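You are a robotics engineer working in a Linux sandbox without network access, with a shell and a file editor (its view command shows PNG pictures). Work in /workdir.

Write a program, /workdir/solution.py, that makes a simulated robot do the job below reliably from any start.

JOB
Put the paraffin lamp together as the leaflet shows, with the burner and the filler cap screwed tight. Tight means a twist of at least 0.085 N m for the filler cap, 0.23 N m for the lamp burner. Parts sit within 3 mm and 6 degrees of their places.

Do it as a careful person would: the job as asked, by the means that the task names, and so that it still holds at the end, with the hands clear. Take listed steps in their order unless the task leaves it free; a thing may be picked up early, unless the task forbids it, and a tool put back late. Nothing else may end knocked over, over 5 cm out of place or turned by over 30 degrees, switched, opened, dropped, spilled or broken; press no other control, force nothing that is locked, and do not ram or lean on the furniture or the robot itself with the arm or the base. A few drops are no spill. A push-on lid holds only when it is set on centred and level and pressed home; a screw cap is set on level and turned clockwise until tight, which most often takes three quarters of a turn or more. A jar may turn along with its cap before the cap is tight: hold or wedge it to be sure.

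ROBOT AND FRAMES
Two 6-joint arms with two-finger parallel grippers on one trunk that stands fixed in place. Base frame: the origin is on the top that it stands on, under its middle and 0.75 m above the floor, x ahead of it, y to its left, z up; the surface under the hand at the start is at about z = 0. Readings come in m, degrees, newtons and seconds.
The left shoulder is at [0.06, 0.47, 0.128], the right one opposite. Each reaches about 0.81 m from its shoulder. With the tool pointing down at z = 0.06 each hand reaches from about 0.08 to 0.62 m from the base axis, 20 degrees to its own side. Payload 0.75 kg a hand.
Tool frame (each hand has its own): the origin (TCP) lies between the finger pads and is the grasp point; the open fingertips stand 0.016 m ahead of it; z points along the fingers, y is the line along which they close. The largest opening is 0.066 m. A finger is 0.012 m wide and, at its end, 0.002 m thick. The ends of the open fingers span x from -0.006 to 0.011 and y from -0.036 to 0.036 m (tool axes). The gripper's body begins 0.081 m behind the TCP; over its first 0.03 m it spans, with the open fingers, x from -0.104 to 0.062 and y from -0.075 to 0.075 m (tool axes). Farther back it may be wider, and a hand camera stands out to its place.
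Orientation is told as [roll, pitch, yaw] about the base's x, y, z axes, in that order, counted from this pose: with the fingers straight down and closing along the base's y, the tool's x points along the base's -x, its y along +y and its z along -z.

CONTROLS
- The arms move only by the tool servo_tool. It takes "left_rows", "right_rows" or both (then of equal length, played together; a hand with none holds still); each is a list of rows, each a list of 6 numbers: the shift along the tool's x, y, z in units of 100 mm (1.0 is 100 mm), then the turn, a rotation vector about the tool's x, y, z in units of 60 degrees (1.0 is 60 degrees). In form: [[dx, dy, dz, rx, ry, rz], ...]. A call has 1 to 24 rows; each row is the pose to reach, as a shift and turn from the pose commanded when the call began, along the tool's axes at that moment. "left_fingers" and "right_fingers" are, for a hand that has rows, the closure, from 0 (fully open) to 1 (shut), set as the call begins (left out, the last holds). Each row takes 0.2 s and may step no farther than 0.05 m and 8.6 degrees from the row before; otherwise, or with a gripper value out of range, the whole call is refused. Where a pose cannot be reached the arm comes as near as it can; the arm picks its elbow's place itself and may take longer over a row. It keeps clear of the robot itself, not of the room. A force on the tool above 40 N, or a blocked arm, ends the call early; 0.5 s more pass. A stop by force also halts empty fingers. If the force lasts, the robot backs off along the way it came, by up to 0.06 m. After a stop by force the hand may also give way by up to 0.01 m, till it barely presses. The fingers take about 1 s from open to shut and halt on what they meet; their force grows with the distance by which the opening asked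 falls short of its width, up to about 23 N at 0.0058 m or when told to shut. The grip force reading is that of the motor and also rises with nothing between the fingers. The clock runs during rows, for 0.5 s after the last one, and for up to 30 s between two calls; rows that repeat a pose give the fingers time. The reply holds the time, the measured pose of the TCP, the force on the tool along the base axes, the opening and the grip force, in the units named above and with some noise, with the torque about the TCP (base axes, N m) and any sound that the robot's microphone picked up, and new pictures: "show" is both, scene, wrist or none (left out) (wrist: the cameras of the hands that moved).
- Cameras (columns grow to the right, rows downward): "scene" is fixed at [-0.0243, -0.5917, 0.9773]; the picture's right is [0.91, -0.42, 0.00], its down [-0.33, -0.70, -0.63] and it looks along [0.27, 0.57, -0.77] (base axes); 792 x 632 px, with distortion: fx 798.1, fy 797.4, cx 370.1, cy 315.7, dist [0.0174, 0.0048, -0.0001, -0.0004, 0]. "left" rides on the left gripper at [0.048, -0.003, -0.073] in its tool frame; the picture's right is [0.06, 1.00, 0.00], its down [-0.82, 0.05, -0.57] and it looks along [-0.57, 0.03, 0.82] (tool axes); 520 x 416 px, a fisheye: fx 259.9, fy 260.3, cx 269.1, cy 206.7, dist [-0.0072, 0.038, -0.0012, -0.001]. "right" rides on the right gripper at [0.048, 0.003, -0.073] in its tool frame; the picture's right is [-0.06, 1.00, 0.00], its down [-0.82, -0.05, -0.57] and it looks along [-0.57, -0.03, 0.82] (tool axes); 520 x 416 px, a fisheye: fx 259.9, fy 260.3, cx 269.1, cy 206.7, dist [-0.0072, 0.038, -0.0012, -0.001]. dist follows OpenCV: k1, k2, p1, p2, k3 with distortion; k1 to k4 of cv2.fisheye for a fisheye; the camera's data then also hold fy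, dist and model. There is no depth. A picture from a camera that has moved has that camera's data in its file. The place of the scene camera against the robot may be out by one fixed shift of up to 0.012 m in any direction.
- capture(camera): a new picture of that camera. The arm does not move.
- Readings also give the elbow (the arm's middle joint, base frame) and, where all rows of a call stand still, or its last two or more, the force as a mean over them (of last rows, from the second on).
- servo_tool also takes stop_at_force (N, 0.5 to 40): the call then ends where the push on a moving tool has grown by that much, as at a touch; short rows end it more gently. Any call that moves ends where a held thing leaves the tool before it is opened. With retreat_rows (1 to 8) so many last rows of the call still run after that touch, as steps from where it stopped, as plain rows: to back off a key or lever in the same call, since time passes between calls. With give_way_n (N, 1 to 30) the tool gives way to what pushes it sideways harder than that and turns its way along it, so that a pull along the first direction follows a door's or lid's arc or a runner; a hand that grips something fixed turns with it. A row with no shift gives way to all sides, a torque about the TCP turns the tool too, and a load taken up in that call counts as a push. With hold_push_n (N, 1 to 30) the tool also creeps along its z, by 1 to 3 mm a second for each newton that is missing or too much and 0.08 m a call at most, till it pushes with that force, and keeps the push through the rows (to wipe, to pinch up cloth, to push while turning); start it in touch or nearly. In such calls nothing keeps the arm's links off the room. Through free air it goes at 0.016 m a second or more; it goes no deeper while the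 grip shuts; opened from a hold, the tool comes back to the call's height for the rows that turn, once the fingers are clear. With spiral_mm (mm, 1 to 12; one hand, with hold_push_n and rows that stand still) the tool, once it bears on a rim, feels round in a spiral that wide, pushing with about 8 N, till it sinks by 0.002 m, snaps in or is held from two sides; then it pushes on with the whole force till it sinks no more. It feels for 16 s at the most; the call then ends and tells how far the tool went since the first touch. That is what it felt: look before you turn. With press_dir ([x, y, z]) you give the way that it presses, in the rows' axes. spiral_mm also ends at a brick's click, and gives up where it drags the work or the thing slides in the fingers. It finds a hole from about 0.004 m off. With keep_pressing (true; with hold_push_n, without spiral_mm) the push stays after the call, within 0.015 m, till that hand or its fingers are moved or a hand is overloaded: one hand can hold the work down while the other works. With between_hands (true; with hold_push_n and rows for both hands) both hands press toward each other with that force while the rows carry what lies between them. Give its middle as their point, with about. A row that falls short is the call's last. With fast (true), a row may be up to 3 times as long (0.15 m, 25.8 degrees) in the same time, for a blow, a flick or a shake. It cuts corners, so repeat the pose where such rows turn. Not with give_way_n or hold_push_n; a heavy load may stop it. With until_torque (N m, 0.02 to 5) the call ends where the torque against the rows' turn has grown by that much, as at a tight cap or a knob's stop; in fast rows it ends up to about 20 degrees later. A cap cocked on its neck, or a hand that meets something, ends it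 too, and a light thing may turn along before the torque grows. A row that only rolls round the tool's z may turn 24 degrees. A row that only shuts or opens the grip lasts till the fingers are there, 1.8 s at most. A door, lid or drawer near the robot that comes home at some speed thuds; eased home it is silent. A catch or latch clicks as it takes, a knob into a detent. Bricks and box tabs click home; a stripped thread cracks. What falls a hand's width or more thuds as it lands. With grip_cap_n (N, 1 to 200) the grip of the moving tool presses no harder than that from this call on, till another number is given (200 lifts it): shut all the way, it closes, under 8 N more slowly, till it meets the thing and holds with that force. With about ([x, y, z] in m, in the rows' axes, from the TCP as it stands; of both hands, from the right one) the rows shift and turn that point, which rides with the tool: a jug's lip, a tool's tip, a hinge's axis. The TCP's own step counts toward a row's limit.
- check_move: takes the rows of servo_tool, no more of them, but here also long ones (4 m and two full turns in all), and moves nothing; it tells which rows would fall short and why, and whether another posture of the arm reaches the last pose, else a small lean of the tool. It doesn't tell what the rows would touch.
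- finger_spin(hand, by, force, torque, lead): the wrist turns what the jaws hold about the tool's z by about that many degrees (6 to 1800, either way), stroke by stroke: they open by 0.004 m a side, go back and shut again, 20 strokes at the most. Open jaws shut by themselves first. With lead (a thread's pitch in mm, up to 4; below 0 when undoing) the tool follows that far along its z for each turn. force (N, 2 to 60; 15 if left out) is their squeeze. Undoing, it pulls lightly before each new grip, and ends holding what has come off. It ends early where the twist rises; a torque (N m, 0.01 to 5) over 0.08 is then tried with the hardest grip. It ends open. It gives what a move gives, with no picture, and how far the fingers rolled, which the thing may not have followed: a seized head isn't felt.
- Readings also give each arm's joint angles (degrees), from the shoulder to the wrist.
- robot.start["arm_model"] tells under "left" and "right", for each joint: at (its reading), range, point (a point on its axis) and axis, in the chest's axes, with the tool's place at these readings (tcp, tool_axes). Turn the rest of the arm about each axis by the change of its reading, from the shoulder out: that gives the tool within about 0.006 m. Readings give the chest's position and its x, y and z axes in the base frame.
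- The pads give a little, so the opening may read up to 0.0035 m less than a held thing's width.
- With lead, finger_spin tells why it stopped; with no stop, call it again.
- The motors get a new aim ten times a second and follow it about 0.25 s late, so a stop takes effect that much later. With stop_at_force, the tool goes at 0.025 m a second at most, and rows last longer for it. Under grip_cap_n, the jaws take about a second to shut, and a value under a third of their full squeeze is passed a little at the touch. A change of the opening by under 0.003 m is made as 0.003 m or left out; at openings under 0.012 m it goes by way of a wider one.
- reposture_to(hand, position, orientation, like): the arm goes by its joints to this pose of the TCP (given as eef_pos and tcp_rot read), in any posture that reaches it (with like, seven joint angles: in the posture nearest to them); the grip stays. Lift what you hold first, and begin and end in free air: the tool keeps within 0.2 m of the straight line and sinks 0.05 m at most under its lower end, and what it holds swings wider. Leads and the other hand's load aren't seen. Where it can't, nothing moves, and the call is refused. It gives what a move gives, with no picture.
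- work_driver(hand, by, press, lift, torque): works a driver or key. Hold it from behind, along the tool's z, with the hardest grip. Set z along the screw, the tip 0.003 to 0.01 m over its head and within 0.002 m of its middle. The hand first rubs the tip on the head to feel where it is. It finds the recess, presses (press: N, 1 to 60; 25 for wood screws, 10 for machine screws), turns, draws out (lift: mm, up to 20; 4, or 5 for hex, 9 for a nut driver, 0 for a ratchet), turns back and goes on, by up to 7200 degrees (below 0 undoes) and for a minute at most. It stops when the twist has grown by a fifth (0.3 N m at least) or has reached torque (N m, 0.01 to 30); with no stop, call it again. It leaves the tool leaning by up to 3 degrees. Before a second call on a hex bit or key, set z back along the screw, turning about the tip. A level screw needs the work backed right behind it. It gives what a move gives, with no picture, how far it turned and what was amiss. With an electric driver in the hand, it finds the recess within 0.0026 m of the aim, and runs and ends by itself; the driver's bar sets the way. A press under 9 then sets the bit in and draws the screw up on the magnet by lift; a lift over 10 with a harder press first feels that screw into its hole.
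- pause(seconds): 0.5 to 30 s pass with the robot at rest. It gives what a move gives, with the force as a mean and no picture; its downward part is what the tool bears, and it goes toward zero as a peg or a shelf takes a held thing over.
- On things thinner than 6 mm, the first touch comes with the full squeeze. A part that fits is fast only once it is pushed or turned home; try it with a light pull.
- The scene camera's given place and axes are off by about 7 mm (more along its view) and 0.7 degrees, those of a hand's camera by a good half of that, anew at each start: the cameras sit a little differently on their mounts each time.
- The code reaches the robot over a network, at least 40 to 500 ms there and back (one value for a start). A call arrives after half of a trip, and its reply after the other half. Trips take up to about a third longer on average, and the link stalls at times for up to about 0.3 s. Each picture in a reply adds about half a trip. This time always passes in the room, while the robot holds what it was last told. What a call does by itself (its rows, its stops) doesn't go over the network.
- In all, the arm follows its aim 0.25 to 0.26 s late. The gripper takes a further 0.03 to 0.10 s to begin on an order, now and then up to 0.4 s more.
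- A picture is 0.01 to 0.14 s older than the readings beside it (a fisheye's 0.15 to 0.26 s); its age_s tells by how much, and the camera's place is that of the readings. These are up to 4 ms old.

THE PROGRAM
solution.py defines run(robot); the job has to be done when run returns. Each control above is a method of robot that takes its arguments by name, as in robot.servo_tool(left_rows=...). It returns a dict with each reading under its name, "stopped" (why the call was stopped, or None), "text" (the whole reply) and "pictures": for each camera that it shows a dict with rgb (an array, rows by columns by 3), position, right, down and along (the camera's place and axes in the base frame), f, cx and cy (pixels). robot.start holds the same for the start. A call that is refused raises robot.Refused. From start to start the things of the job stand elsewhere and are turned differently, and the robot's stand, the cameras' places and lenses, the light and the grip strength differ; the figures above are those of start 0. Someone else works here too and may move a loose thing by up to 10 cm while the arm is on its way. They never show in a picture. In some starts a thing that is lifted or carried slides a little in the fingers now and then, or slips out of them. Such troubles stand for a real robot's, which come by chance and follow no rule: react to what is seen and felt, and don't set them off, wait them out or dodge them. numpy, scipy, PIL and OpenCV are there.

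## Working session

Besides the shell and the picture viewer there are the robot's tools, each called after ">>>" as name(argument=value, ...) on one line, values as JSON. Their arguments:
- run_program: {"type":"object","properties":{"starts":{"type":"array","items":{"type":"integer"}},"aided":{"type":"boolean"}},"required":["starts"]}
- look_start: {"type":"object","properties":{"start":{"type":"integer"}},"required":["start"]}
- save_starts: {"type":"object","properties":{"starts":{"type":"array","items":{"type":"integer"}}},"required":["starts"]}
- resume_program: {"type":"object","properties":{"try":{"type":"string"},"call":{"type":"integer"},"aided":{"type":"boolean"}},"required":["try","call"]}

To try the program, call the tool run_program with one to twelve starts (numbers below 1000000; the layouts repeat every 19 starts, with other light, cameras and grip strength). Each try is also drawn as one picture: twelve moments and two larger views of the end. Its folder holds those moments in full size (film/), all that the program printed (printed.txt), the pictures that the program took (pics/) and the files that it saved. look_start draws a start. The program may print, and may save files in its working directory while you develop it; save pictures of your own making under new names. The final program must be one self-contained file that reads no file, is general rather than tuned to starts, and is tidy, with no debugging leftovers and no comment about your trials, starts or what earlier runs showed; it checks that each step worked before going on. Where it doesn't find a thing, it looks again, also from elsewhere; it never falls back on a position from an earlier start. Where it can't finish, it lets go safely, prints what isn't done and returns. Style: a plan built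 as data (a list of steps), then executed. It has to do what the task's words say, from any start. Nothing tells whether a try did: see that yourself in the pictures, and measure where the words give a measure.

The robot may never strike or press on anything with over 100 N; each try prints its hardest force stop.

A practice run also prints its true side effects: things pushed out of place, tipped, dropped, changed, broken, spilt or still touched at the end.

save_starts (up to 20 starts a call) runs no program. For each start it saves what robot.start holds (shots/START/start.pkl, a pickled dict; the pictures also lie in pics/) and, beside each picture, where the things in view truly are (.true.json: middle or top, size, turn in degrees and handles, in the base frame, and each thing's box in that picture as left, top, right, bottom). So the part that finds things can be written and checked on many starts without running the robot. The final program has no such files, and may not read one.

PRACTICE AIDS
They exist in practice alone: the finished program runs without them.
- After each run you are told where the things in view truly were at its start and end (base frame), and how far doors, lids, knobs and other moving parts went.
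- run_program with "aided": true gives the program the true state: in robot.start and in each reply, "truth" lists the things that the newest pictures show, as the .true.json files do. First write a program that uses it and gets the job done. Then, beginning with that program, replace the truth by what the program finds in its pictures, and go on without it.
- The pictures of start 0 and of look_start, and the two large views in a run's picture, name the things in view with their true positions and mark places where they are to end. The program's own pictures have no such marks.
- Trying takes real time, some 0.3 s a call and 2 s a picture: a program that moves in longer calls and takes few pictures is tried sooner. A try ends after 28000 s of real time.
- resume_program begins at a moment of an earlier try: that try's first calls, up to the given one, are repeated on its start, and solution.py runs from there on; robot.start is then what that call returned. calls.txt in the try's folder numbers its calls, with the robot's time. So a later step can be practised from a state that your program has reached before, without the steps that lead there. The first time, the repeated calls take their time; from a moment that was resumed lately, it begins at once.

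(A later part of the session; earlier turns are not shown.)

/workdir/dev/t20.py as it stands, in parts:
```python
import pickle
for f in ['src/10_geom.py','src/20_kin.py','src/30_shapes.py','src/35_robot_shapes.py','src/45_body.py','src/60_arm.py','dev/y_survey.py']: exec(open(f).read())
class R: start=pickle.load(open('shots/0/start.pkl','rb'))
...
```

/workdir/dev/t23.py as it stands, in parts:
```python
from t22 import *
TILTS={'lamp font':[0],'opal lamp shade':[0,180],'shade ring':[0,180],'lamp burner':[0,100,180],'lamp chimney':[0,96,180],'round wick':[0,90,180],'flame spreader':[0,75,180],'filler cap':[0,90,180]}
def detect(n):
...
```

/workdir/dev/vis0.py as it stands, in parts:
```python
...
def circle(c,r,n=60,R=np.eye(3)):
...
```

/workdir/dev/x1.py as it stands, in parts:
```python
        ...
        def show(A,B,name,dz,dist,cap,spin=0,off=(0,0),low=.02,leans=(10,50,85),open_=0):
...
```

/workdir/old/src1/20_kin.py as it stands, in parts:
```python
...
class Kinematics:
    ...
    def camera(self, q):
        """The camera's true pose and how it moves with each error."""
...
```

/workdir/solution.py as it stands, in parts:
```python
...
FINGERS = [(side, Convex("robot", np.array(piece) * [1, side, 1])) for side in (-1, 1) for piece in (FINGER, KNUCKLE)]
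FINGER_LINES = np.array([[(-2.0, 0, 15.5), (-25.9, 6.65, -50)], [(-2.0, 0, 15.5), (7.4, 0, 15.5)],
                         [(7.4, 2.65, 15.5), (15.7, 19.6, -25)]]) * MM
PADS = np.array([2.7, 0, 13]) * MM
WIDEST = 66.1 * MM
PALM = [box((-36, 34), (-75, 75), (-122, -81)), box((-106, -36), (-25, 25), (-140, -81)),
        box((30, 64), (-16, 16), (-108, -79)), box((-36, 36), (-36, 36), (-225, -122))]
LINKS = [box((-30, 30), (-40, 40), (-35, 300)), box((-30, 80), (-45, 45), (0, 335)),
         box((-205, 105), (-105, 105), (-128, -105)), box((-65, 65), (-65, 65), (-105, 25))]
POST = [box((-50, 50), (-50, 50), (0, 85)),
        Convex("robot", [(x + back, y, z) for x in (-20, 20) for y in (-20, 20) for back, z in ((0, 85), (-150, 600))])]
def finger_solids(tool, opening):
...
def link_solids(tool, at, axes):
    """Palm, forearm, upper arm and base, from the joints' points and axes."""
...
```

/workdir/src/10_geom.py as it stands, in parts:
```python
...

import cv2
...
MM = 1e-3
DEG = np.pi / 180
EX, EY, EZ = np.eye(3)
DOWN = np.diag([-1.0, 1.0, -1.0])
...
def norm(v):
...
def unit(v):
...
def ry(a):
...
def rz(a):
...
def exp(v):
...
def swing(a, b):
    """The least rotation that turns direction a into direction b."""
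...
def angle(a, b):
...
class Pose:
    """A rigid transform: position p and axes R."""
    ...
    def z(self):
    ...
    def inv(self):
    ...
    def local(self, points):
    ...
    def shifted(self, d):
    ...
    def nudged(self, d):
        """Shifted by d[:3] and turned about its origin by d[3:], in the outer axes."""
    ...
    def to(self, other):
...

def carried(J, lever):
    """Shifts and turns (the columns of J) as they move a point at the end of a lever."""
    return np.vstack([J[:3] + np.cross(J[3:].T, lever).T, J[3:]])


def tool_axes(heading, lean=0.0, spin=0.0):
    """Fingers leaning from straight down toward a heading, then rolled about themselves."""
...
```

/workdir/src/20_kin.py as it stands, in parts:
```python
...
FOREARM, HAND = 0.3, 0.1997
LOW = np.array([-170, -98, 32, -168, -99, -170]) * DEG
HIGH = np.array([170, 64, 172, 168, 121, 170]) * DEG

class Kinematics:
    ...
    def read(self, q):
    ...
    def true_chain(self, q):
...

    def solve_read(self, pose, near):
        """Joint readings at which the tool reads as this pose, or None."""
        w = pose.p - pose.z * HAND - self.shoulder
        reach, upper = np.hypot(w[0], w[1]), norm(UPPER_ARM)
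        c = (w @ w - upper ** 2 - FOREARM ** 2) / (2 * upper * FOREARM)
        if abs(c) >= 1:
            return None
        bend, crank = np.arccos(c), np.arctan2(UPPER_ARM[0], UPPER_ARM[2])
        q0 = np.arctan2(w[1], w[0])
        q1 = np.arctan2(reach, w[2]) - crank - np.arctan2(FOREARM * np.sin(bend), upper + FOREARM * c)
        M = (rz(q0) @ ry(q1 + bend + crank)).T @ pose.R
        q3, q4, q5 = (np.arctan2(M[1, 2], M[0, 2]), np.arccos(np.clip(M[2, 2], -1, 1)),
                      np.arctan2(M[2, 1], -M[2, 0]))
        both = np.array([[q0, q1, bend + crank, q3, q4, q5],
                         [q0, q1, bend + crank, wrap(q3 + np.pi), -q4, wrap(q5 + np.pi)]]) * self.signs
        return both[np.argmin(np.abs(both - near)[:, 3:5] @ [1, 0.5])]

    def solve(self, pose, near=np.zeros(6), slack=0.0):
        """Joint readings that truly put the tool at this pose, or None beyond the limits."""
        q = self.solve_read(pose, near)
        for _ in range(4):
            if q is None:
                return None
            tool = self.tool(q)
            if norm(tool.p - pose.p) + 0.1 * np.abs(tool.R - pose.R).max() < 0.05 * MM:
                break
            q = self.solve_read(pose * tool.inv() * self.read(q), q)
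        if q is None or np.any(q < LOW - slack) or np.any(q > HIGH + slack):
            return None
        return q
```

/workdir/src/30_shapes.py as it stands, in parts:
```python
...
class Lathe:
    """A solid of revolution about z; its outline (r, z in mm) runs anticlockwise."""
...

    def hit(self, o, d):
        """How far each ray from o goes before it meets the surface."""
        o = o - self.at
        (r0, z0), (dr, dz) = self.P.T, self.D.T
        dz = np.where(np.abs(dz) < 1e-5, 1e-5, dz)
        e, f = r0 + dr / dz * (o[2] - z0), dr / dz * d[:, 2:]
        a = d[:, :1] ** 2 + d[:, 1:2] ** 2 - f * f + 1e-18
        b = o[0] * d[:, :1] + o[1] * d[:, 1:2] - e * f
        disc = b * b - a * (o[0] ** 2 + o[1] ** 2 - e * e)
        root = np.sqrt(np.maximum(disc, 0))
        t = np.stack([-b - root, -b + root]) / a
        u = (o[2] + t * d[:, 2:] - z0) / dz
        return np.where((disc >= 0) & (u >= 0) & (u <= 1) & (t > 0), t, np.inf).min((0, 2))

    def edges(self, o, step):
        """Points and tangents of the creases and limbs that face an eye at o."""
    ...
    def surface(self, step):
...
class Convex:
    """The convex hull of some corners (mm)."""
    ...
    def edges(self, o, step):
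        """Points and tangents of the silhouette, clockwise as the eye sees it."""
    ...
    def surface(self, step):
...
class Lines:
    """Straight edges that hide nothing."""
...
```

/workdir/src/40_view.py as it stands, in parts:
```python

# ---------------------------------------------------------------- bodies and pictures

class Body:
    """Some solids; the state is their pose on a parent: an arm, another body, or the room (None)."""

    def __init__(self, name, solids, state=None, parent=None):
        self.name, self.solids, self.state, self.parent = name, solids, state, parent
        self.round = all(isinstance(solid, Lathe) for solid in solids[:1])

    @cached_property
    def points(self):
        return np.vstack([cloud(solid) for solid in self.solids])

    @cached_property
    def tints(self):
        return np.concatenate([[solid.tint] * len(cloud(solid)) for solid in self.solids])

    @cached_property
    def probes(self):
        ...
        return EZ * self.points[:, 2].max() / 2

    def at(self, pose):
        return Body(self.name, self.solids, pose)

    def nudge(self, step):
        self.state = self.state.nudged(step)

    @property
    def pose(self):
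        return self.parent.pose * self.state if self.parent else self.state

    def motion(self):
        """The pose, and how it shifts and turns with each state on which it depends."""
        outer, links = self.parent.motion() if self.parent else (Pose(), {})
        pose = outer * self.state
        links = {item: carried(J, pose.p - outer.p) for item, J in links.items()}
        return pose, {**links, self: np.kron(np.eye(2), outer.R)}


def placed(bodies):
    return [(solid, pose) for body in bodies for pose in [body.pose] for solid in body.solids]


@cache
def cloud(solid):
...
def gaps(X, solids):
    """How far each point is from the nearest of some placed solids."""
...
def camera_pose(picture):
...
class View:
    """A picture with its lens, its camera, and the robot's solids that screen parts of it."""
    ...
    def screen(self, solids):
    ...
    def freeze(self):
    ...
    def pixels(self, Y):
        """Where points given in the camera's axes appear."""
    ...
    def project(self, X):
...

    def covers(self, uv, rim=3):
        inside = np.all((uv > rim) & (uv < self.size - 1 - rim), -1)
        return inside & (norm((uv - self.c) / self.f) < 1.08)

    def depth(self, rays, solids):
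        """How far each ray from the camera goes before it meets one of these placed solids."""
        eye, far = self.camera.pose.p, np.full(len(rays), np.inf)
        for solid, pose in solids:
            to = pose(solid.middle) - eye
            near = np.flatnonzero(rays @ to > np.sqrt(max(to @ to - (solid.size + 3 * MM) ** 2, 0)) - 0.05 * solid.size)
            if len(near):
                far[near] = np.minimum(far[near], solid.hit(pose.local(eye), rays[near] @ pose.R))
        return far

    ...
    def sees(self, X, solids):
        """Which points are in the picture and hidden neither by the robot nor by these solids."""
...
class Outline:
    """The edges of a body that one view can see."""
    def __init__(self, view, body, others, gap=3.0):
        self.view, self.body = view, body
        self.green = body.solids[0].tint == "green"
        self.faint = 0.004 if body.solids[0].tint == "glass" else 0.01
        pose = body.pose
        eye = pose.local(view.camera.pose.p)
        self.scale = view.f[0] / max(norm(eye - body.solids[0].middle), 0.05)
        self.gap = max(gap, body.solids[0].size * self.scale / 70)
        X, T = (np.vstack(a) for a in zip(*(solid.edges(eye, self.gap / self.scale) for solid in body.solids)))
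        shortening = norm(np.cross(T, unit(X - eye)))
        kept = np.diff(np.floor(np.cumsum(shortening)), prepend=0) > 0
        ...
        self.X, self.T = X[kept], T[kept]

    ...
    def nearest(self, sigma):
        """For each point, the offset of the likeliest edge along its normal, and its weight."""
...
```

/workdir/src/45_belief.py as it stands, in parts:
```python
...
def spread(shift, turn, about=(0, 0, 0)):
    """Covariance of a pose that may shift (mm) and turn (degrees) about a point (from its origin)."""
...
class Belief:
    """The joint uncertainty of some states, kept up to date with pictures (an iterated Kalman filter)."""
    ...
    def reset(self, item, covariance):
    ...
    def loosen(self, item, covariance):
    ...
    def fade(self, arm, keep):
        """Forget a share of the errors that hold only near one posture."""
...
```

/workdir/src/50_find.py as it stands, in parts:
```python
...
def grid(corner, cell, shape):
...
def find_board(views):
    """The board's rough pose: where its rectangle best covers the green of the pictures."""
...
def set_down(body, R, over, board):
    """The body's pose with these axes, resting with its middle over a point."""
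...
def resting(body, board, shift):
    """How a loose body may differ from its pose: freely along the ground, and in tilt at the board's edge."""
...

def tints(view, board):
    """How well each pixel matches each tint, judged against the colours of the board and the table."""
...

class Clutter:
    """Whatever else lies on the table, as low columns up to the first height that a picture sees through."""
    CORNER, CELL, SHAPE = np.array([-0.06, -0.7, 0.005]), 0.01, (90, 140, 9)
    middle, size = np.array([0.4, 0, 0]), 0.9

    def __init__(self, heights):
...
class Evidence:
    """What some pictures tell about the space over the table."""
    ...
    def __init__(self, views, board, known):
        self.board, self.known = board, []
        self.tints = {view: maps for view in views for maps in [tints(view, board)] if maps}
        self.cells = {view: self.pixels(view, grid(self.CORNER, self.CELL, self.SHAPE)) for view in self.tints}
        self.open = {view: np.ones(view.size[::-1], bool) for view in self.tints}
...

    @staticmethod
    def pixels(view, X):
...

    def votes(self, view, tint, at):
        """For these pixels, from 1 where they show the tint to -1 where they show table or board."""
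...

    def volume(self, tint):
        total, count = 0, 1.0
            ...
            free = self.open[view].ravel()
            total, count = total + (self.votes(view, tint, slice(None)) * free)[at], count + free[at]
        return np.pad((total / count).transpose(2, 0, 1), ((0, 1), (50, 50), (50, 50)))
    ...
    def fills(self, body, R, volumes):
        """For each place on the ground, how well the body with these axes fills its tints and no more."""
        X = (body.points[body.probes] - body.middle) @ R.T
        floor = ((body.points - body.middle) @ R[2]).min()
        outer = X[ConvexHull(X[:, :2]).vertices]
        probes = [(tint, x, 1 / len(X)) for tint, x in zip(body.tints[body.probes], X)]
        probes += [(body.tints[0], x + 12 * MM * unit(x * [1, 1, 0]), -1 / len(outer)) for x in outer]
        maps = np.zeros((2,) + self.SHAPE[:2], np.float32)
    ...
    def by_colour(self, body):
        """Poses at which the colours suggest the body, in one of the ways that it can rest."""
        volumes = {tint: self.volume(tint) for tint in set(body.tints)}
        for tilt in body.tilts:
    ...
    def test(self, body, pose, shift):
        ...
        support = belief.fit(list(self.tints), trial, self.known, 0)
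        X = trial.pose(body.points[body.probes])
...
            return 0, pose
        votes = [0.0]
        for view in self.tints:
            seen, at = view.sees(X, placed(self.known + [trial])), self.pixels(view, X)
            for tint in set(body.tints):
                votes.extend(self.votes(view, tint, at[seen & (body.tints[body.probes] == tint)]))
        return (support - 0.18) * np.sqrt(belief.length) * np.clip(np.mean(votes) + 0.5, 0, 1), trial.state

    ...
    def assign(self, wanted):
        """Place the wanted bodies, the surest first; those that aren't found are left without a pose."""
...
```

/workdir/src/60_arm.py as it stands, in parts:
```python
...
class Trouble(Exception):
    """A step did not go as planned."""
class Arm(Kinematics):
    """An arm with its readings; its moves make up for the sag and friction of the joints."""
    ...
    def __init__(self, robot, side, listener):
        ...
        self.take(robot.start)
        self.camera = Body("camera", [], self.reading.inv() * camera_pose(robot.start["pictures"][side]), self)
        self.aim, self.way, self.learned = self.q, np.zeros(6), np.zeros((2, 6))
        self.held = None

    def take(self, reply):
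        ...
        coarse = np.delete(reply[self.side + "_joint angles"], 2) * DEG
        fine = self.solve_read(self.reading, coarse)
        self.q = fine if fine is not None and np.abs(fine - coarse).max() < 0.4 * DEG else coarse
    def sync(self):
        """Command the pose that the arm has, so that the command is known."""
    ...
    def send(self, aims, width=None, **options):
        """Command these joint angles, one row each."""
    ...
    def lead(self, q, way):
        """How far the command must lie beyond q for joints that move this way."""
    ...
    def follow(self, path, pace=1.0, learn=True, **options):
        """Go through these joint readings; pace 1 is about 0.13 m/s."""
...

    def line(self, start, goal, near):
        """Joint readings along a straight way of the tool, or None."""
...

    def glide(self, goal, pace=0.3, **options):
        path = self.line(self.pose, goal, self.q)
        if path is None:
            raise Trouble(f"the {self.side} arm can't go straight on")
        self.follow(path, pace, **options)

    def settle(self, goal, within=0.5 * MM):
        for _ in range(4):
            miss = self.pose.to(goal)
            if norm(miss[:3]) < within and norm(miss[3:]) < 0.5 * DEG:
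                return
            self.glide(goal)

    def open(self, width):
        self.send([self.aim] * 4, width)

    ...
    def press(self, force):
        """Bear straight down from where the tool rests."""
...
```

```bash
cd /workdir && python3 - <<'E'
s=open('src/10_geom.py').read()
s=s.replace("from functools import cache, cached_property\n","from collections import namedtuple\nfrom functools import cache, cached_property\nfrom itertools import pairwise, product\n")
s=s.replace('''def carried(''','''def aligned(pose, target):
    """The pose moved onto the target's origin and z axis, with the least turn."""
    return Pose(target.p, swing(pose.z, target.z) @ pose.R)


def backed(tool, way):
    return tool.shifted(-tool.z * way)


def carried(''')
open('src/10_geom.py','w').write(s)

s=open('src/20_kin.py').read()
s=s.replace("LOW = np.array([-170, -98, 32, -168, -99, -170]) * DEG","LOW = np.array([-170, -98, 28, -168, 14, -170]) * DEG").replace("HIGH = np.array([170, 64, 172, 168, 121, 170])","HIGH = np.array([170, 66, 172, 168, 122, 170])")
a=s.index("        q3, q4, q5 = (");b=s.index("    def solve(self")
s=s[:a]+'''        return np.array([q0, q1, bend + crank, np.arctan2(M[1, 2], M[0, 2]), np.arccos(np.clip(M[2, 2], -1, 1)),
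                         np.arctan2(M[2, 1], -M[2, 0])]) * self.signs

'''+s[b:]
s=s.replace("def solve_read(self, pose, near):","def solve_read(self, pose):").replace("def solve(self, pose, near=np.zeros(6), slack=0.0):","def solve(self, pose, slack=0.0):").replace("self.solve_read(pose, near)","self.solve_read(pose)").replace("self.read(q), q)","self.read(q))")
open('src/20_kin.py','w').write(s)

s=open('src/30_shapes.py').read()
s=s.replace('''    def hit(self, o, d):
        """How far each ray from o''','''    def moved(self, pose):
        return Lathe(self.tint, self.P / MM, pose(self.at) / MM)

    def hit(self, o, d):
        """How far each ray from o''')
s=s.replace('''    def hit(self, o, d):
        inside =''','''    def moved(self, pose):
        return Convex(self.tint, pose(self.corners) / MM)

    def hit(self, o, d):
        inside =''')
open('src/30_shapes.py','w').write(s)

s=open('src/40_view.py').read()
a=s.index('    @cached_property\n    def points');b=s.index('    def at(self')
s=s[:a]+'''    @property
    def points(self):
        return np.vstack([cloud(solid) for solid in self.solids])

    @property
    def probes(self):
        """A few points of the surface, and their tints."""
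        tints = np.concatenate([[solid.tint] * len(cloud(solid)) for solid in self.solids])
        some = np.random.default_rng(0).choice(len(tints), 90)
        return self.points[some], tints[some]

    @property
    def middle(self):
        return EZ * self.points[:, 2].max() / 2

'''+s[b:]
open('src/40_view.py','w').write(s)

s=open('src/50_find.py').read()
s=s.replace('''        X = (body.points[body.probes] - body.middle) @ R.T
''','''        X, tints = body.probes
        X = (X - body.middle) @ R.T
''').replace("zip(body.tints[body.probes], X)","zip(tints, X)").replace("body.tints[0]","body.solids[0].tint")
s=s.replace("for tint in set(body.tints)}","for tint in {solid.tint for solid in body.solids}}")
s=s.replace('''        X = trial.pose(body.points[body.probes])
        if not support or np.mean(gaps(X, placed(self.known)) < 0) > 0.1:
            return 0, pose
        votes = [0.0]
        for view in self.tints:
            seen, at = view.sees(X, placed(self.known + [trial])), self.pixels(view, X)
            for tint in set(body.tints):
                votes.extend(self.votes(view, tint, at[seen & (body.tints[body.probes] == tint)]))
''','''        if not support or np.mean(gaps(trial.pose(body.probes[0]), placed(self.known)) < 0) > 0.1:
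            return 0, pose
        votes = np.concatenate([[0]] + [colours(view, maps, trial, self.known) for view, maps in self.tints.items()])
''')
a=s.index('    def votes(');b=s.index('    def volume')
s=s[:a]+s[b:]
s=s.replace("self.votes(view, tint, slice(None))","votes(self.tints[view], tint)")
a=s.index('    @staticmethod');b=s.index('    def cover')
s=s[:a]+s[b:]
s=s.replace("self.pixels(view, ","view.index(")
s=s.replace('''class Clutter:''','''def votes(maps, tint):
    """For each pixel, from 1 where it shows the tint to -1 where it shows table or board."""
    return (maps[tint] - (1 - maps[tint]) * (0.2 + 0.8 * maps["plain"])).ravel()


def colours(view, maps, body, others):
    """The votes of the pixels on which the body should show."""
    X, tints = body.probes
    X = body.pose(X)
    seen, at = view.sees(X, placed({body, *others})), view.index(X)
    return np.concatenate([votes(maps, tint)[at[seen & (tints == tint)]] for tint in set(tints)])


class Clutter:''')
s=s.replace("votes = np.concatenate([[0]]","match = np.concatenate([[0]]").replace("np.mean(votes) + 0.5","match.mean() + 0.5")
s=s.replace("def tints(view, board)","def tint_maps(view, board)").replace("[tints(view, board)]","[tint_maps(view, board)]")
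s=s.replace("    middle, size = np.array([0.4, 0, 0]), 0.9\n","")
open('src/50_find.py','w').write(s)
s=open('src/40_view.py').read()
s=s.replace('''    def depth(self''','''    def index(self, X):
        """The numbers of the pixels on which these points appear; 0 outside the picture."""
        uv = self.project(X)
        return np.int32((np.rint(uv) @ [1, self.size[0]]) * self.covers(uv))

    def depth(self''')
open('src/40_view.py','w').write(s)

s=open('src/60_arm.py').read()
s=s.replace("self.solve_read(self.reading, coarse)","self.solve_read(self.reading)")
s=s.replace('''        self.camera = Body("camera", [], self.reading.inv() * camera_pose(robot.start["pictures"][side]), self)
''','''        self.camera = Body("camera", [], self.reading.inv() * camera_pose(robot.start["pictures"][side]), self)
        self.mirror = np.array([1, np.sign(self.shoulder[1]), 1])
''')
a=s.index('    def line(self');b=s.index('    def settle')
s=s[:a]+'''    def glide(self, goal, pace=0.3, **options):
        """Move the tool along a straight line."""
        start = self.pose
        way = start.to(goal)
        parts = np.linspace(0, 1, int(max(norm(way[:3]) / (15 * MM), norm(way[3:]) / (4 * DEG))) + 2)[1:]
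        path = [self.solve(start.nudged(way * part), slack=3 * DEG) for part in parts]
        if any(q is None for q in path) or np.abs(np.diff([self.q] + path, axis=0)).max() > 30 * DEG:
            raise Trouble(f"the {self.side} arm can't go straight on")
        self.follow(path, pace, **options)

'''+s[b:]
s=s.replace('''    def open(self''','''    def solids(self, q=None):
        chain = self.true_chain(self.q if q is None else q)
        return finger_solids(chain[0], self.opening) + link_solids(*chain)

    def fingers(self):
        lines = [(FINGER_LINES + EY * self.opening / 2) * [1, side, 1] for side in (-1, 1)]
        return Body("fingers", [Lines(np.vstack(lines))], Pose(), self)

    def open(self''')
s=s.replace("self.send([self.aim] * 4, width)","self.send([self.aim] * 3, width)")
s+='''
    def relax(self):
        """Stop pushing, and stay."""
        self.way = np.zeros(6)
        self.send(np.linspace(self.aim, self.q + self.lead(self.q, self.way), 4)[1:])

    def roll(self, turn):
        """Turn the tool about its z; returns the twist (N m) that then holds against a clockwise turn."""
        end = self.aim + np.eye(6)[5] * self.signs[5] * turn
        self.way[5] = np.sign(end[5] - self.aim[5])
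        self.send([*np.linspace(self.aim, end, int(abs(turn) / ((8 if turn > 0 else 20) * DEG)) + 2)[1:], end])
        return self.reply[self.side + "_moment"][2]
'''
open('src/60_arm.py','w').write(s)
E
cat > src/55_parts.py <<'E'


# ---------------------------------------------------------------- the parts, and how to hold them

Grip = namedtuple("Grip", "tool width cost")
PLAY = 12 * MM


@cache
def finger_points():
    """Points of the shut fingers, and the side to which each one opens."""
    points = [(side, solid.surface(6 * MM if solid.corners[:, 2].max() > 0 else 12 * MM)) for side, solid in FINGERS]
    return np.vstack([X for _, X in points]), np.concatenate([[side] * len(X) for side, X in points])


def fingers_at(opening):
    X, sides = finger_points()
    return X + np.outer(sides, EY * min(opening, WIDEST) / 2)


class Part(Body):
    """A loose thing, with the tilts (degrees) at which it can rest and the force (N) to hold it with.

    Its pinches, the best first, tell where the pads may lie: off its axis, above its foot, and how far apart (mm).
    """

    def __init__(self, name, solids, tilts, squeeze=0, pinches=()):
        super().__init__(name, solids)
        self.tilts, self.squeeze, self.pinches = tilts, squeeze, np.array(pinches) * MM

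    @cached_property
    def grips(self):
        """The tool's poses on the part at which only the pads touch it."""
        grips, solids = [], [(solid, Pose()) for solid in self.solids]
        for (rank, (aside, height, width)), lean in product(enumerate(self.pinches), np.arange(-180, 180, 11.25)):
            R = tool_axes(0, lean * DEG)
            tool = Pose([0, aside, height] - R @ PADS, R)
            shut = tool(fingers_at(width + 4 * MM))
            coming = np.vstack([backed(tool, way)(fingers_at(width + PLAY)) for way in np.arange(8) * 10 * MM])
            if gaps(shut, solids).min() > 0.8 * MM and gaps(coming, solids).min() > 1.5 * MM:
                grips.append(Grip(tool, width, 0.15 * rank + 0.25 * (lean / 45) ** 2))
        return grips


def make_parts():
    return {part.name: part for part in (
        Part("filler cap", CAP, (0, 90, 180), 14, [(0, 5.5, 24.4), (0, 8, 24.4)]),
        Part("wick", WICK, (0, 90, 180), 11, [(0, 40, 29.8), (0, 27, 29.8)]),
        Part("burner", BURNER, (0, 74, 108, 180), 22, [(0, 39.5, 57.6), (0, 42.5, 57.6), (0, 14, 50.6)]),
        Part("flame spreader", SPREADER, (0, 90, 180), 14, [(0, 26, 24)]),
        Part("shade ring", RING, (0, 180), 200, [(66.2, 14, 10), (-66.2, 14, 10)]),
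        Part("chimney", CHIMNEY, (0, 96, 180), 15, [(0, 112, 39.2), (0, 88, 39.2), (0, 44, 57), (0, 8, 50)]),
        Part("shade", SHADE, (0, 180), 200, [(0, 70, 59.6), (0, 72.5, 59.6)]))}
E
cat > src/70_room.py <<'E'


# ---------------------------------------------------------------- keeping clear

@cache
def body_points():
    return np.vstack([solid.surface(16 * MM) for solid in PALM]), LINKS[0].surface(25 * MM)


class Space:
    """What one arm must keep clear of."""

    def __init__(self, arm, solids, clutter, floor=0.0):
        self.arm, self.solids, self.clutter, self.floor = arm, solids, clutter, floor
        self.middles = np.array([pose(solid.middle) for solid, pose in solids])
        self.reaches = np.square([solid.size + 45 * MM for solid, _ in solids])

    def clearance(self, q, opening, load=np.zeros((0, 3))):
        """The room left between the arm with its load (points on the tool) and the solids, and the clutter."""
        chain, (palm, forearm), near = self.arm.true_chain(q), body_points(), np.vstack([fingers_at(opening), load])
        X = np.vstack([chain[0](near), chain[0](palm), link_solids(*chain)[len(PALM)][1](forearm)])
        spare = np.repeat([0, 8 * MM, 12 * MM], [len(near), len(palm), len(forearm)])
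        close = np.square(X).sum(1) - 2 * self.middles @ X.T < (self.reaches - np.square(self.middles).sum(1))[:, None]
        room = min((X[:, 2] - spare).min() - self.floor, 33 * MM)
        for (solid, pose), some in zip(self.solids, close):
            if some.any():
                room = min(room, (solid.distance(pose.local(X[some])) - spare[some]).min())
        low = X[X[:, 2] < 0.12]
        return np.array([room, self.clutter.distance(low).min() if self.clutter and len(low) else 1])

    def route(self, goal, opening, load):
        """Joint readings that lead to the goal with room to spare, straight or by way of lifted poses."""
        arm, ends = self.arm, np.array([self.arm.q, goal])
        tight = np.array([self.clearance(q, opening, load) for q in ends]) - 1.5 * MM

        def length(a, b):
            return np.abs(b - a) @ [0.45, 0.45, 0.4, 0.15, 0.2, 0.08]

        def free(q):
            return np.all(self.clearance(q, opening, load) > np.minimum(
                (tight + 0.08 * length(ends, q)[:, None]).min(0), [25 * MM, 10 * MM]))

        def clear(path):
            return all(map(free, path[1:-1])) and all(
                free(q) for a, b in pairwise(path) for q in np.linspace(a, b, int(length(a, b) / 0.02) + 2)[1:-1])

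        def lifted(share, reach):
            pose = arm.tool(ends[0] + share * (goal - ends[0]))
            return arm.solve(pose.shifted(reach * random.normal([0, 0, 1], [0.6, 0.6, 0.6])))

        random = np.random.default_rng(0)
        if clear(ends):
            return [goal]
        for reach in (0.05, 0.1, 0.17):
            ways = [[lifted(share, reach) for share in shares] for shares in
                    [[random.uniform()], [0, 1], np.sort(random.uniform(size=2)), [0, 0.5, 1]] * 40]
            paths = [[ends[0], *way, goal] for way in ways if all(q is not None for q in way)]
            for path in sorted(paths, key=lambda path: sum(length(a, b) for a, b in pairwise(path))):
                if clear(path):
                    return path[1:]
        raise Trouble(f"no free way for the {arm.side} arm")


# ---------------------------------------------------------------- the room

Station = namedtuple("Station", "place heading lean")
PARK = Station((0.26, 0.5, 0.31), 0, 0)
SURVEYS = [[PARK, Station((0.13, 0.21, 0.28), 0, -13), Station((0.3, 0.21, 0.29), 0, -4),
            Station((0.42, 0.2, 0.3), 0, 6)],
           [Station((0.33, 0.36, 0.3), -100, 5), Station((0.17, 0.12, 0.31), -35, 10),
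            Station((0.4, 0.25, 0.3), -40, 15), Station((0.22, 0.2, 0.28), 70, 0)]]


class Room:
    """The robot, and what it believes about the things around it."""

    def __init__(self, robot):
        self.robot, self.belief, self.clutter = robot, Belief(), None
        self.arms = [Arm(robot, side, self.hear) for side in ("left", "right")]
        self.scene = Body("camera", [], camera_pose(robot.start["pictures"]["scene"]))
        self.belief.reset(self.scene, spread(7, 0.7))
        for arm in self.arms:
            self.belief.reset(arm, np.diag(arm.SPREAD ** 2))
            self.belief.reset(arm.camera, spread(3, 0.35))
        self.board, self.leaflet, self.lamp = Body("board", BOARD), Part("leaflet", LEAFLET, (0,)), Part("font", FONT, (0,))
        self.holder = Body("holder", HOLDER, Pose(), self.board)
        self.parts = make_parts()
        self.first_view = self.view(picture=robot.start["pictures"]["scene"])

    def hear(self, reply):
        for arm in self.arms:
            before = arm.q
            arm.take(reply)
            self.belief.fade(arm, np.exp(-norm(arm.q - before) / (40 * DEG)))

    def other(self, arm):
        return self.arms[arm is self.arms[0]]

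    def things(self, *but):
        bodies = [self.board, self.holder, self.leaflet, self.lamp, *self.parts.values()] if self.board.state else []
        return [body for body in bodies if body.state and body not in but]

    def space(self, arm, but=(), beside=None):
        """What is in this arm's way, with the other arm in each of some postures (or as it stands)."""
        other = self.other(arm)
        solids = placed(self.things(arm.held, *but)) + [(solid, Pose()) for solid in POST]
        solids += arm.solids()[-2:] + other.solids()[-2:]
        for q in [other.q] if beside is None else beside:
            solids += other.solids(q)[:-2]
        return Space(arm, solids, self.clutter, 0.0 if self.clutter else 0.2)

    def go(self, arm, goal, width=None):
        """Move an arm to these joint readings, around whatever is in its way."""
        if goal is None:
            raise Trouble(f"out of the {arm.side} arm's reach")
        if np.abs(goal - arm.q).max() > 2 * DEG:
            load = arm.held.state(arm.held.points[::3]) if arm.held else np.zeros((0, 3))
            arm.follow(self.space(arm).route(goal, max(arm.opening, width or 0), load), width=width)
        elif width:
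            arm.open(width)

    def visit(self, arm, station):
        axes = tool_axes(station.heading * arm.mirror[1] * DEG, station.lean * DEG)
        q = arm.solve(Pose(station.place * arm.mirror, axes))
        if q is not None and station is not PARK and self.space(arm).clearance(q, WIDEST)[0] < 20 * MM:
            raise Trouble("no room to look from there")
        self.go(arm, q, None if arm.held or arm.opening > WIDEST - 3 * MM else WIDEST)

    def view(self, arm=None, picture=None):
        """A new picture from an arm's camera, or else the scene's."""
        name = arm.side if arm else "scene"
        view = View(picture or self.robot.capture(camera=name)["pictures"][name], arm.camera if arm else self.scene)
        if arm and arm.opening > WIDEST - 3 * MM and not self.clutter:
            self.belief.fit([view], arm.fingers())
        solids = [(solid, Pose()) for solid in POST]
        for each in self.arms:
            solids += each.solids()[:len(FINGERS)] + each.solids()[len(FINGERS) + len(PALM) * (each is arm):]
        view.screen(solids)
        return view

    def fit(self, views, body, least=0.3):
        return self.belief.fit(views, body, self.things(), least)

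    def survey(self, stations):
        """Pictures from the scene camera and from both hands, each camera placed by the board's edges."""
        views = [self.view()]
        if not self.board.state:
            self.board.state = find_board(views + [self.first_view])
            self.belief.reset(self.board, spread([20, 20, 0.2], [0.02, 0.02, 2]))
            views.append(self.first_view)
        self.fit(views, self.board)
        for arm in self.arms:
            for station in stations:
                try:
                    self.visit(arm, station)
                except Trouble:
                    continue
                views.append(self.view(arm))
                self.fit(views[-1:], self.board)
                views[-1].freeze()
            self.visit(arm, PARK)
        for view in views:
            view.freeze()
            belief = Belief()
            belief.reset(view.camera, spread(3, 0.2))
            belief.fit([view], self.board, self.things())
        return views

    def locate(self):
        """Find the font, the leaflet and all loose parts, from further places if one is missing."""
        for arm in sorted(self.arms, key=lambda arm: -arm.pose.p[2]):
            self.visit(arm, PARK)
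        views, loose = [], [self.lamp, *self.parts.values()]
        for stations in SURVEYS:
            views += self.survey(stations)
            evidence = Evidence(views, self.board, [self.holder])
            for group in ([self.leaflet], loose[:1], loose[1:]):
                evidence.assign(group)
            if all(body.state for body in loose):
                break
        self.clutter = evidence.clutter()
        for body in loose:
            if body.state:
                self.belief.reset(body, resting(body, self.board, 3))

    def check(self, view):
        """Make sure that no thing has left the place where this picture should show it."""
        maps = tint_maps(view, self.board)
        for body in self.things(self.board, self.holder, self.leaflet) if maps else ():
            match = colours(view, maps, body, self.things())
            if not body.parent and len(match) > 15 and match.mean() < -0.6:
                trial, belief = body.at(body.pose), Belief()
                belief.reset(trial, resting(trial, self.board, 4))
                if (belief.fit([view], trial, self.things(body), 0) or 1) < 0.35:
                    raise Trouble(f"the {body.name} has moved")
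E
cat > src/80_planner.py <<'E'


# ---------------------------------------------------------------- choosing how to carry a part

Carry = namedtuple("Carry", "arm grip taking leaving site")
NO_WAY = np.inf, None
LOOK_BACK, LIFT = 90 * MM, 40 * MM


def strain(q):
    """How awkward a posture is; infinite beyond the joints' limits."""
    room = np.minimum(q - LOW, HIGH - q)
    if room.min() < 0:
        return np.inf
    return np.square(np.maximum(1 - room / (15 * DEG), 0)).sum() + 0.15 * abs(q[3]) + 0.05 * abs(q[5])


def cheapest(options, refine):
    """The cheapest (cost, result) that `refine` makes of some options, each led by a bound on its cost."""
    best = NO_WAY
    for option in sorted(options, key=lambda option: option[0]):
        if option[0] >= best[0]:
            break
        best = min(best, refine(*option), key=lambda result: result[0])
    return best


class Site:
    """A pose at which a part is taken or left, after or before a straight lift."""

    def __init__(self, spaces, part, pose, lift):
        self.spaces, self.part, self.pose, self.lift = spaces, part, pose, lift
        self.turns = [Pose(R=rz(np.arctan2(pose.R[2, 1], pose.R[2, 0]) + turn * DEG)) for turn in range(0, 360, 15)]
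        self.options, self.hold = cache(self.options), cache(self.hold)

    def ways(self, tool):
        return [tool, tool.shifted(EZ * self.lift), backed(tool, LOOK_BACK), backed(tool, 45 * MM), backed(tool, 15 * MM)]

    def options(self, arm, grip):
        """The tool's poses with this grip that the arm seems to reach, each with a bound on its cost."""
        options = []
        for turn in self.turns:
            tool = self.pose * turn * grip.tool
            cost, worst = 0.5 * (angle(tool.z, -EZ) / (45 * DEG)) ** 2, 0
            for pose in self.ways(tool)[:3]:
                q = arm.solve_read(pose.shifted(-arm.state[6:9])) if tool.z[2] < 0.1 and worst < np.inf else None
                worst = np.inf if q is None else max(worst, strain(q - arm.state[:6]))
            if worst < np.inf:
                options.append((cost + worst, tool))
        return options

    def bound(self, arm, grip):
        return min((cost for cost, _ in self.options(arm, grip)), default=np.inf)

    def hold(self, arm, grip):
        """The cheapest of those poses that is clear of everything."""
        opening, own = grip.width + PLAY, placed([self.part.at(self.pose)])

        def refine(cost, tool):
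            if self.pose is self.part.state and gaps(tool(fingers_at(opening)), own).min() < (4 if grip.width < 0.02 else 1) * MM:
                return NO_WAY
            rooms = []
            for pose in self.ways(tool):
                q = arm.solve(pose)
                if q is None:
                    return NO_WAY
                rooms.append(self.spaces[arm].clearance(q, opening))
                if rooms[-1][0] < (4 if rooms[1:] else 2) * MM:
                    return NO_WAY
            room, clutter = np.min(rooms[1:], 0)
            return cost + 2 * max(1 - room / (14 * MM), 0) + 60 * max(5 * MM - clutter, 0), tool

        return cheapest(self.options(arm, grip), refine)


class Planner:
    """Finds the hand and the grip that bring a part to its seat, if need be by way of rests on the table."""

    DETOUR = 2.5

    def __init__(self, room, part):
        self.room, self.part = room, part
        self.spaces = {arm: room.space(arm, but=[part], beside=[]) for arm in room.arms}
        self.carry = cache(self.carry)

    def site(self, pose, lift=LIFT):
        return Site(self.spaces, self.part, pose, lift)

    def carry(self, start, end):
        def refine(_, arm, grip):
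            cost, taking = start.hold(arm, grip)
            more, leaving = end.hold(arm, grip) if taking else NO_WAY
            return cost + more + grip.cost, Carry(arm, grip, taking, leaving, end)

        options = [(start.bound(arm, grip), arm, grip) for arm, grip in product(self.room.arms, self.part.grips)]
        return cheapest([(cost + end.bound(arm, grip) + grip.cost, arm, grip)
                         for cost, arm, grip in options if cost < np.inf], refine)

    def spots(self):
        """Roomy places on level ground, well apart from each other."""
        room, part = self.room, self.part
        X, radius = grid((0.12, -0.3, 0.03), 0.02, (20, 36, 1)).reshape(-1, 3), norm(part.points - part.middle).max()
        solids = placed(room.things(room.board, part)) + [(solid, Pose()) for solid in POST]
        solids += [pair for arm in room.arms for pair in arm.solids()[-2:]]
        free = np.min([gaps(X + EZ * up, solids) for up in (0, 0.05)] + [room.clutter.distance(X)], 0) - radius
        edge = np.abs(BOARD[0].distance(room.board.pose.local(X * [1, 1, 0] + EZ * 0.006) * [1, 1, 0] + EZ * 0.006))
        inside = np.min(np.array([0.15, 0.37]) - np.abs(room.board.pose.local(X)[:, :2]), 1)
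        merit = np.where((np.abs(inside) > radius + 10 * MM) & (free > 15 * MM),
                         np.minimum(free, 0.06) - 0.1 * norm(X[:, :2] - [0.28, 0.05]), -1)
        spots = []
        while merit.max() > -1 and len(spots) < 6:
            spots.append(X[merit.argmax()])
            merit[norm(X - spots[-1]) < 0.11] = -1
        return spots

    def rests(self, tilts):
        turns = [rz(heading * DEG) @ ry(tilt * DEG) for tilt in tilts for heading in range(0, 360, 45 if tilt else 360)]
        return [self.site(set_down(self.part, R, spot, self.room.board)) for spot in self.spots() for R in turns]

    def first_carry(self, start, seat):
        best, upright, lying = self.carry(start, seat), self.rests([0]), self.rests([t for t in self.part.tilts if t % 180][:1])
        for detours in ([(rest,) for rest in upright], [(rest,) for rest in lying], product(lying, upright)):
            for rests in detours:
                cost = self.DETOUR * sum(2 - rest.pose.z[2] for rest in rests)
                if best[0] < cost + 2.5:
                    break
                for a, b in pairwise([start, *rests, seat]):
                    cost += self.carry(a, b)[0] if cost < best[0] else np.inf
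                if cost < best[0]:
                    best = cost, self.carry(start, rests[0])[1]
        if best[0] == np.inf:
            raise Trouble(f"no hand can bring the {self.part.name} to its place")
        return best[1]

    def rest_for(self, arm, grip):
        """Where a part that is already held can be left."""
        for site in self.rests([0]) + self.rests([t for t in self.part.tilts if t]):
            if site.hold(arm, grip)[1]:
                return Carry(arm, grip, None, site.hold(arm, grip)[1], site)
        raise Trouble(f"no place to leave the {self.part.name}")


def vantage(room, arm, worker, postures, target):
    """Joint readings from which an arm sees the target from the side while the worker takes these postures."""
    space, mount = room.space(arm, beside=postures), arm.camera.state
    blinds = [pair for q in postures[:2] for pair in worker.solids(q)]
    across = unit((target - (worker.tool(postures[1]) * worker.camera.state).p) * [1, 1, 0])
    probes = target + 15 * MM * np.vstack([np.eye(3), -np.eye(3)])

    def refine(cost, tool):
        q, eye = arm.solve(tool), tool(mount.p)
        if q is None or np.any(space.clearance(q, WIDEST) < [22 * MM, 10 * MM]):
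            return NO_WAY
        rays = unit(probes - eye)
        hidden = [solid.hit(pose.local(eye), rays @ pose.R) < norm(probes - eye) for solid, pose in blinds]
        return cost + 3 * np.any(hidden, 0).mean(), q

    options = []
    for heading, lean, distance in product(np.arange(0, 360, 12) * DEG, (12, 27, 42), (0.2, 0.23, 0.27, 0.32)):
        R = tool_axes(heading, lean * DEG)
        tool = Pose(target - R @ (mount.p + mount.z * distance), R)
        q = arm.solve_read(tool)
        if q is not None:
            options.append((strain(q) / 2 + 12 * distance - lean / 60 + 1.5 * (rz(heading)[:, 0] @ across) ** 2, tool))
    return cheapest(options, refine)[1]
E
cat > src/90_skills.py <<'E'


# ---------------------------------------------------------------- the plan

# Heights are in mm. `seat` is where the part's foot ends on the font, `stops` are the heights above the seat at
# which it is lined up on the way down, and `rest` is how far above the seat it stays until it is screwed.
PutOn = namedtuple("PutOn", "part seat stops rest")
# `tips` is the fingertips' height above the part's foot, `press` keeps the font from turning (N), and `twist` is
# the reading at which the part is tight, with an allowance for the wrist's friction (N m).
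Screw = namedtuple("Screw", "part seat tips press twist")

PLAN = [
    PutOn("filler cap", (52, 0, 109), (26, 15), 5),
    Screw("filler cap", (52, 0, 109), 2.5, 5, 0.16),
    PutOn("wick", (0, 0, 108), (72, 61, 50, 14), 0),
    PutOn("burner", (0, 0, 108), (72, 48, 37, 13), 4),
    Screw("burner", (0, 0, 108), 35.5, 12, 0.42),
    PutOn("flame spreader", (0, 0, 145), (35, 24, 13), 0),
    PutOn("shade ring", (0, 0, 142), (54, 20, 9), 0),
    PutOn("chimney", (0, 0, 142), (54, 20, 9), 0),
    PutOn("shade", (0, 0, 161), (130, 62, 14), 0),
]


class Fitter:
    """Carries out the steps of the plan."""

    def __init__(self, robot):
        self.room = Room(robot)
        self.belief, self.lamp, self.grip = self.room.belief, self.room.lamp, None

    def seat(self, step, height=0.0):
        return self.lamp.pose * Pose((step.seat + EZ * height) * MM)

    def misfit(self, step, part, height):
        """How far the part is beside and above a height over its seat (mm), and how much it leans (degrees)."""
        pose = self.seat(step, height).inv() * part.pose
        return norm(pose.p[:2]) / MM, pose.p[2] / MM, angle(pose.z, EZ) / DEG

    def see(self, views, body, shift, turn):
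        """Follow a body that may have moved a little (mm, degrees) in these pictures."""
        if body is self.lamp:
            self.belief.loosen(body, spread([shift, shift, 0.1], [0.1, 0.1, turn]))
        else:
            self.belief.loosen(body, spread(shift, turn, body.state.R @ body.middle))
        support = self.room.fit(views, body)
        if support is not None and support < 0.3:
            self.belief.loosen(body, spread([5, 5, 1] if body is self.lamp else 4, [1, 1, 5] if body is self.lamp else 6))
            support = self.room.fit(views, body)
        if not support or support < 0.3:
            raise Trouble(f"the {body.name} isn't where it should be")

    def pick(self, part, carry, lift):
        room, arm, grip = self.room, carry.arm, carry.grip
        planned = part.pose
        hold = planned.inv() * carry.taking
        room.go(arm, arm.solve(backed(carry.taking, LOOK_BACK)), grip.width + PLAY)
        for back in (25 * MM, 0):
            view = room.view(arm)
            room.fit([view], room.board)
            room.check(view)
            self.see([view], part, 1, 0.5)
            if norm(part.pose.p - planned.p) > 15 * MM:
                raise Trouble(f"the {part.name} has moved")
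            goal = backed(aligned(planned, part.pose) * hold, back)
            arm.glide(goal)
        arm.settle(goal, MM)
        arm.shut(part.squeeze)
        if not -5 * MM < arm.opening - grip.width < 3 * MM:
            raise Trouble(f"the fingers missed the {part.name}")
        seen = arm.pose.inv() * part.pose
        part.state, part.parent, arm.held, self.grip = aligned(seen, grip.tool.inv()), arm, part, grip
        self.belief.reset(part, spread(1.5, 2, PADS - part.state.p))
        arm.glide(arm.pose.shifted(EZ * lift), learn=False)
        self.see([room.view(arm)], part, 0.5, 1)

    def steer(self, arm, pose, settle=True):
        """Bring the held part onto this pose."""
        goal = aligned(arm.held.pose, pose) * arm.held.state.inv()
        arm.glide(goal, 0.3 if norm(goal.p - arm.pose.p) > 25 * MM else 0.12, learn=False)
        if settle:
            arm.settle(goal)

    def release(self, arm):
        part = arm.held
        arm.relax()
        arm.open(self.grip.width + PLAY)
        part.state, part.parent, arm.held = part.pose, None, None
        self.belief.reset(part, spread(1.5, 2, part.state.R @ part.middle))
        arm.glide(backed(arm.pose, 15 * MM), 0.15, learn=False)
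        arm.glide(backed(arm.pose, 45 * MM), 0.5)

    def leave(self, carry):
        """Set the held part down on the table."""
        room, arm, part = self.room, carry.arm, carry.arm.held
        room.go(arm, arm.solve(carry.leaving.shifted(EZ * LIFT)))
        for height in (8 * MM, -1.5 * MM):
            view = room.view(arm)
            room.fit([view], room.board)
            self.see([view], part, 0.5, 1)
            self.steer(arm, carry.site.pose.shifted(EZ * height), height > 0)
        self.release(arm)
        self.see([room.view(arm)], part, 2, 2)
        self.belief.reset(part, resting(part, room.board, 3))

    def watch(self, arm, postures, target):
        """Have the other hand look on from the side; returns the arms whose cameras see the target."""
        room, other = self.room, self.room.other(arm)
        q = vantage(room, other, arm, postures, target)
        if q is None:
            return [arm, None]
        room.go(other, q, WIDEST)
        return [arm, other]

    def look(self, eyes, part, shift=0.5):
        views = [self.room.view(eye) for eye in eyes]
        self.see(views, self.lamp, shift, shift)
        self.see(views, part, shift, 1.5 * shift)

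    def lower(self, step, arm, eyes, aside):
        """Lead the held part down onto its seat; tells whether it went in."""
        part = arm.held
        for height in step.stops:
            self.steer(arm, self.seat(step, height).shifted(aside), False)
            for _ in range(3):
                self.look(eyes, part)
                beside, above, lean = self.misfit(step, part, height)
                if above > 3.5 and height < step.stops[0]:
                    return False
                self.steer(arm, self.seat(step, height).shifted(aside))
                if beside < 2 and lean < 2.5:
                    break
        self.steer(arm, self.seat(step, step.rest - 2.5).shifted(aside), False)
        self.look(eyes, part)
        return self.sits(step, part, step.rest)

    def sits(self, step, part, height):
        beside, above, lean = self.misfit(step, part, height)
        return beside < 2.6 and above < 2.2 and lean < 4.5

    def put_on(self, step):
        room, part = self.room, self.room.parts[step.part]
        for _ in range(4):
            for arm in room.arms:
                room.visit(arm, PARK)
            if not (part.state and self.lamp.state):
                raise Trouble(f"the {part.name} or the font is not in sight")
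            view = room.view()
            room.fit([view], room.board)
            room.check(view)
            planner = Planner(room, part)
            lift = max(LIFT, self.seat(step, step.stops[0]).p[2] - part.pose.p[2] if part.pose.p[2] > 0.08 else 0)
            seat = planner.site(self.seat(step, step.rest), (step.stops[0] - step.rest) * MM)
            carry = planner.first_carry(planner.site(part.state, lift), seat)
            self.pick(part, carry, lift)
            if carry.site is seat:
                return self.insert(step, part, carry)
            self.leave(carry)
        raise Trouble(f"the {part.name} doesn't come to hand")

    def insert(self, step, part, carry):
        room, arm = self.room, carry.arm
        ways = carry.site.ways(carry.leaving)
        hover = aligned(ways[1] * part.state, self.seat(step, step.stops[0] + 5)) * part.state.inv()
        room.go(arm, arm.solve(hover if arm.solve(hover) is not None else ways[1]))
        eyes = self.watch(arm, [arm.solve(ways[i], np.inf) for i in (1, 0, 2)], self.seat(step, step.stops[1]).p)
        self.look(eyes, part, 1.5)
        for aside in ([0, 0, 0], [0, 0, 0], [0.8, 0, 0], [-0.4, 0.7, 0], [-0.4, -0.7, 0]):
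            if self.lower(step, arm, eyes, np.array(aside) * MM):
                break
            arm.glide(arm.pose.shifted(EZ * (self.seat(step, step.stops[0]).p - part.pose.p)), learn=False)
        else:
            raise Trouble(f"the {part.name} doesn't go in")
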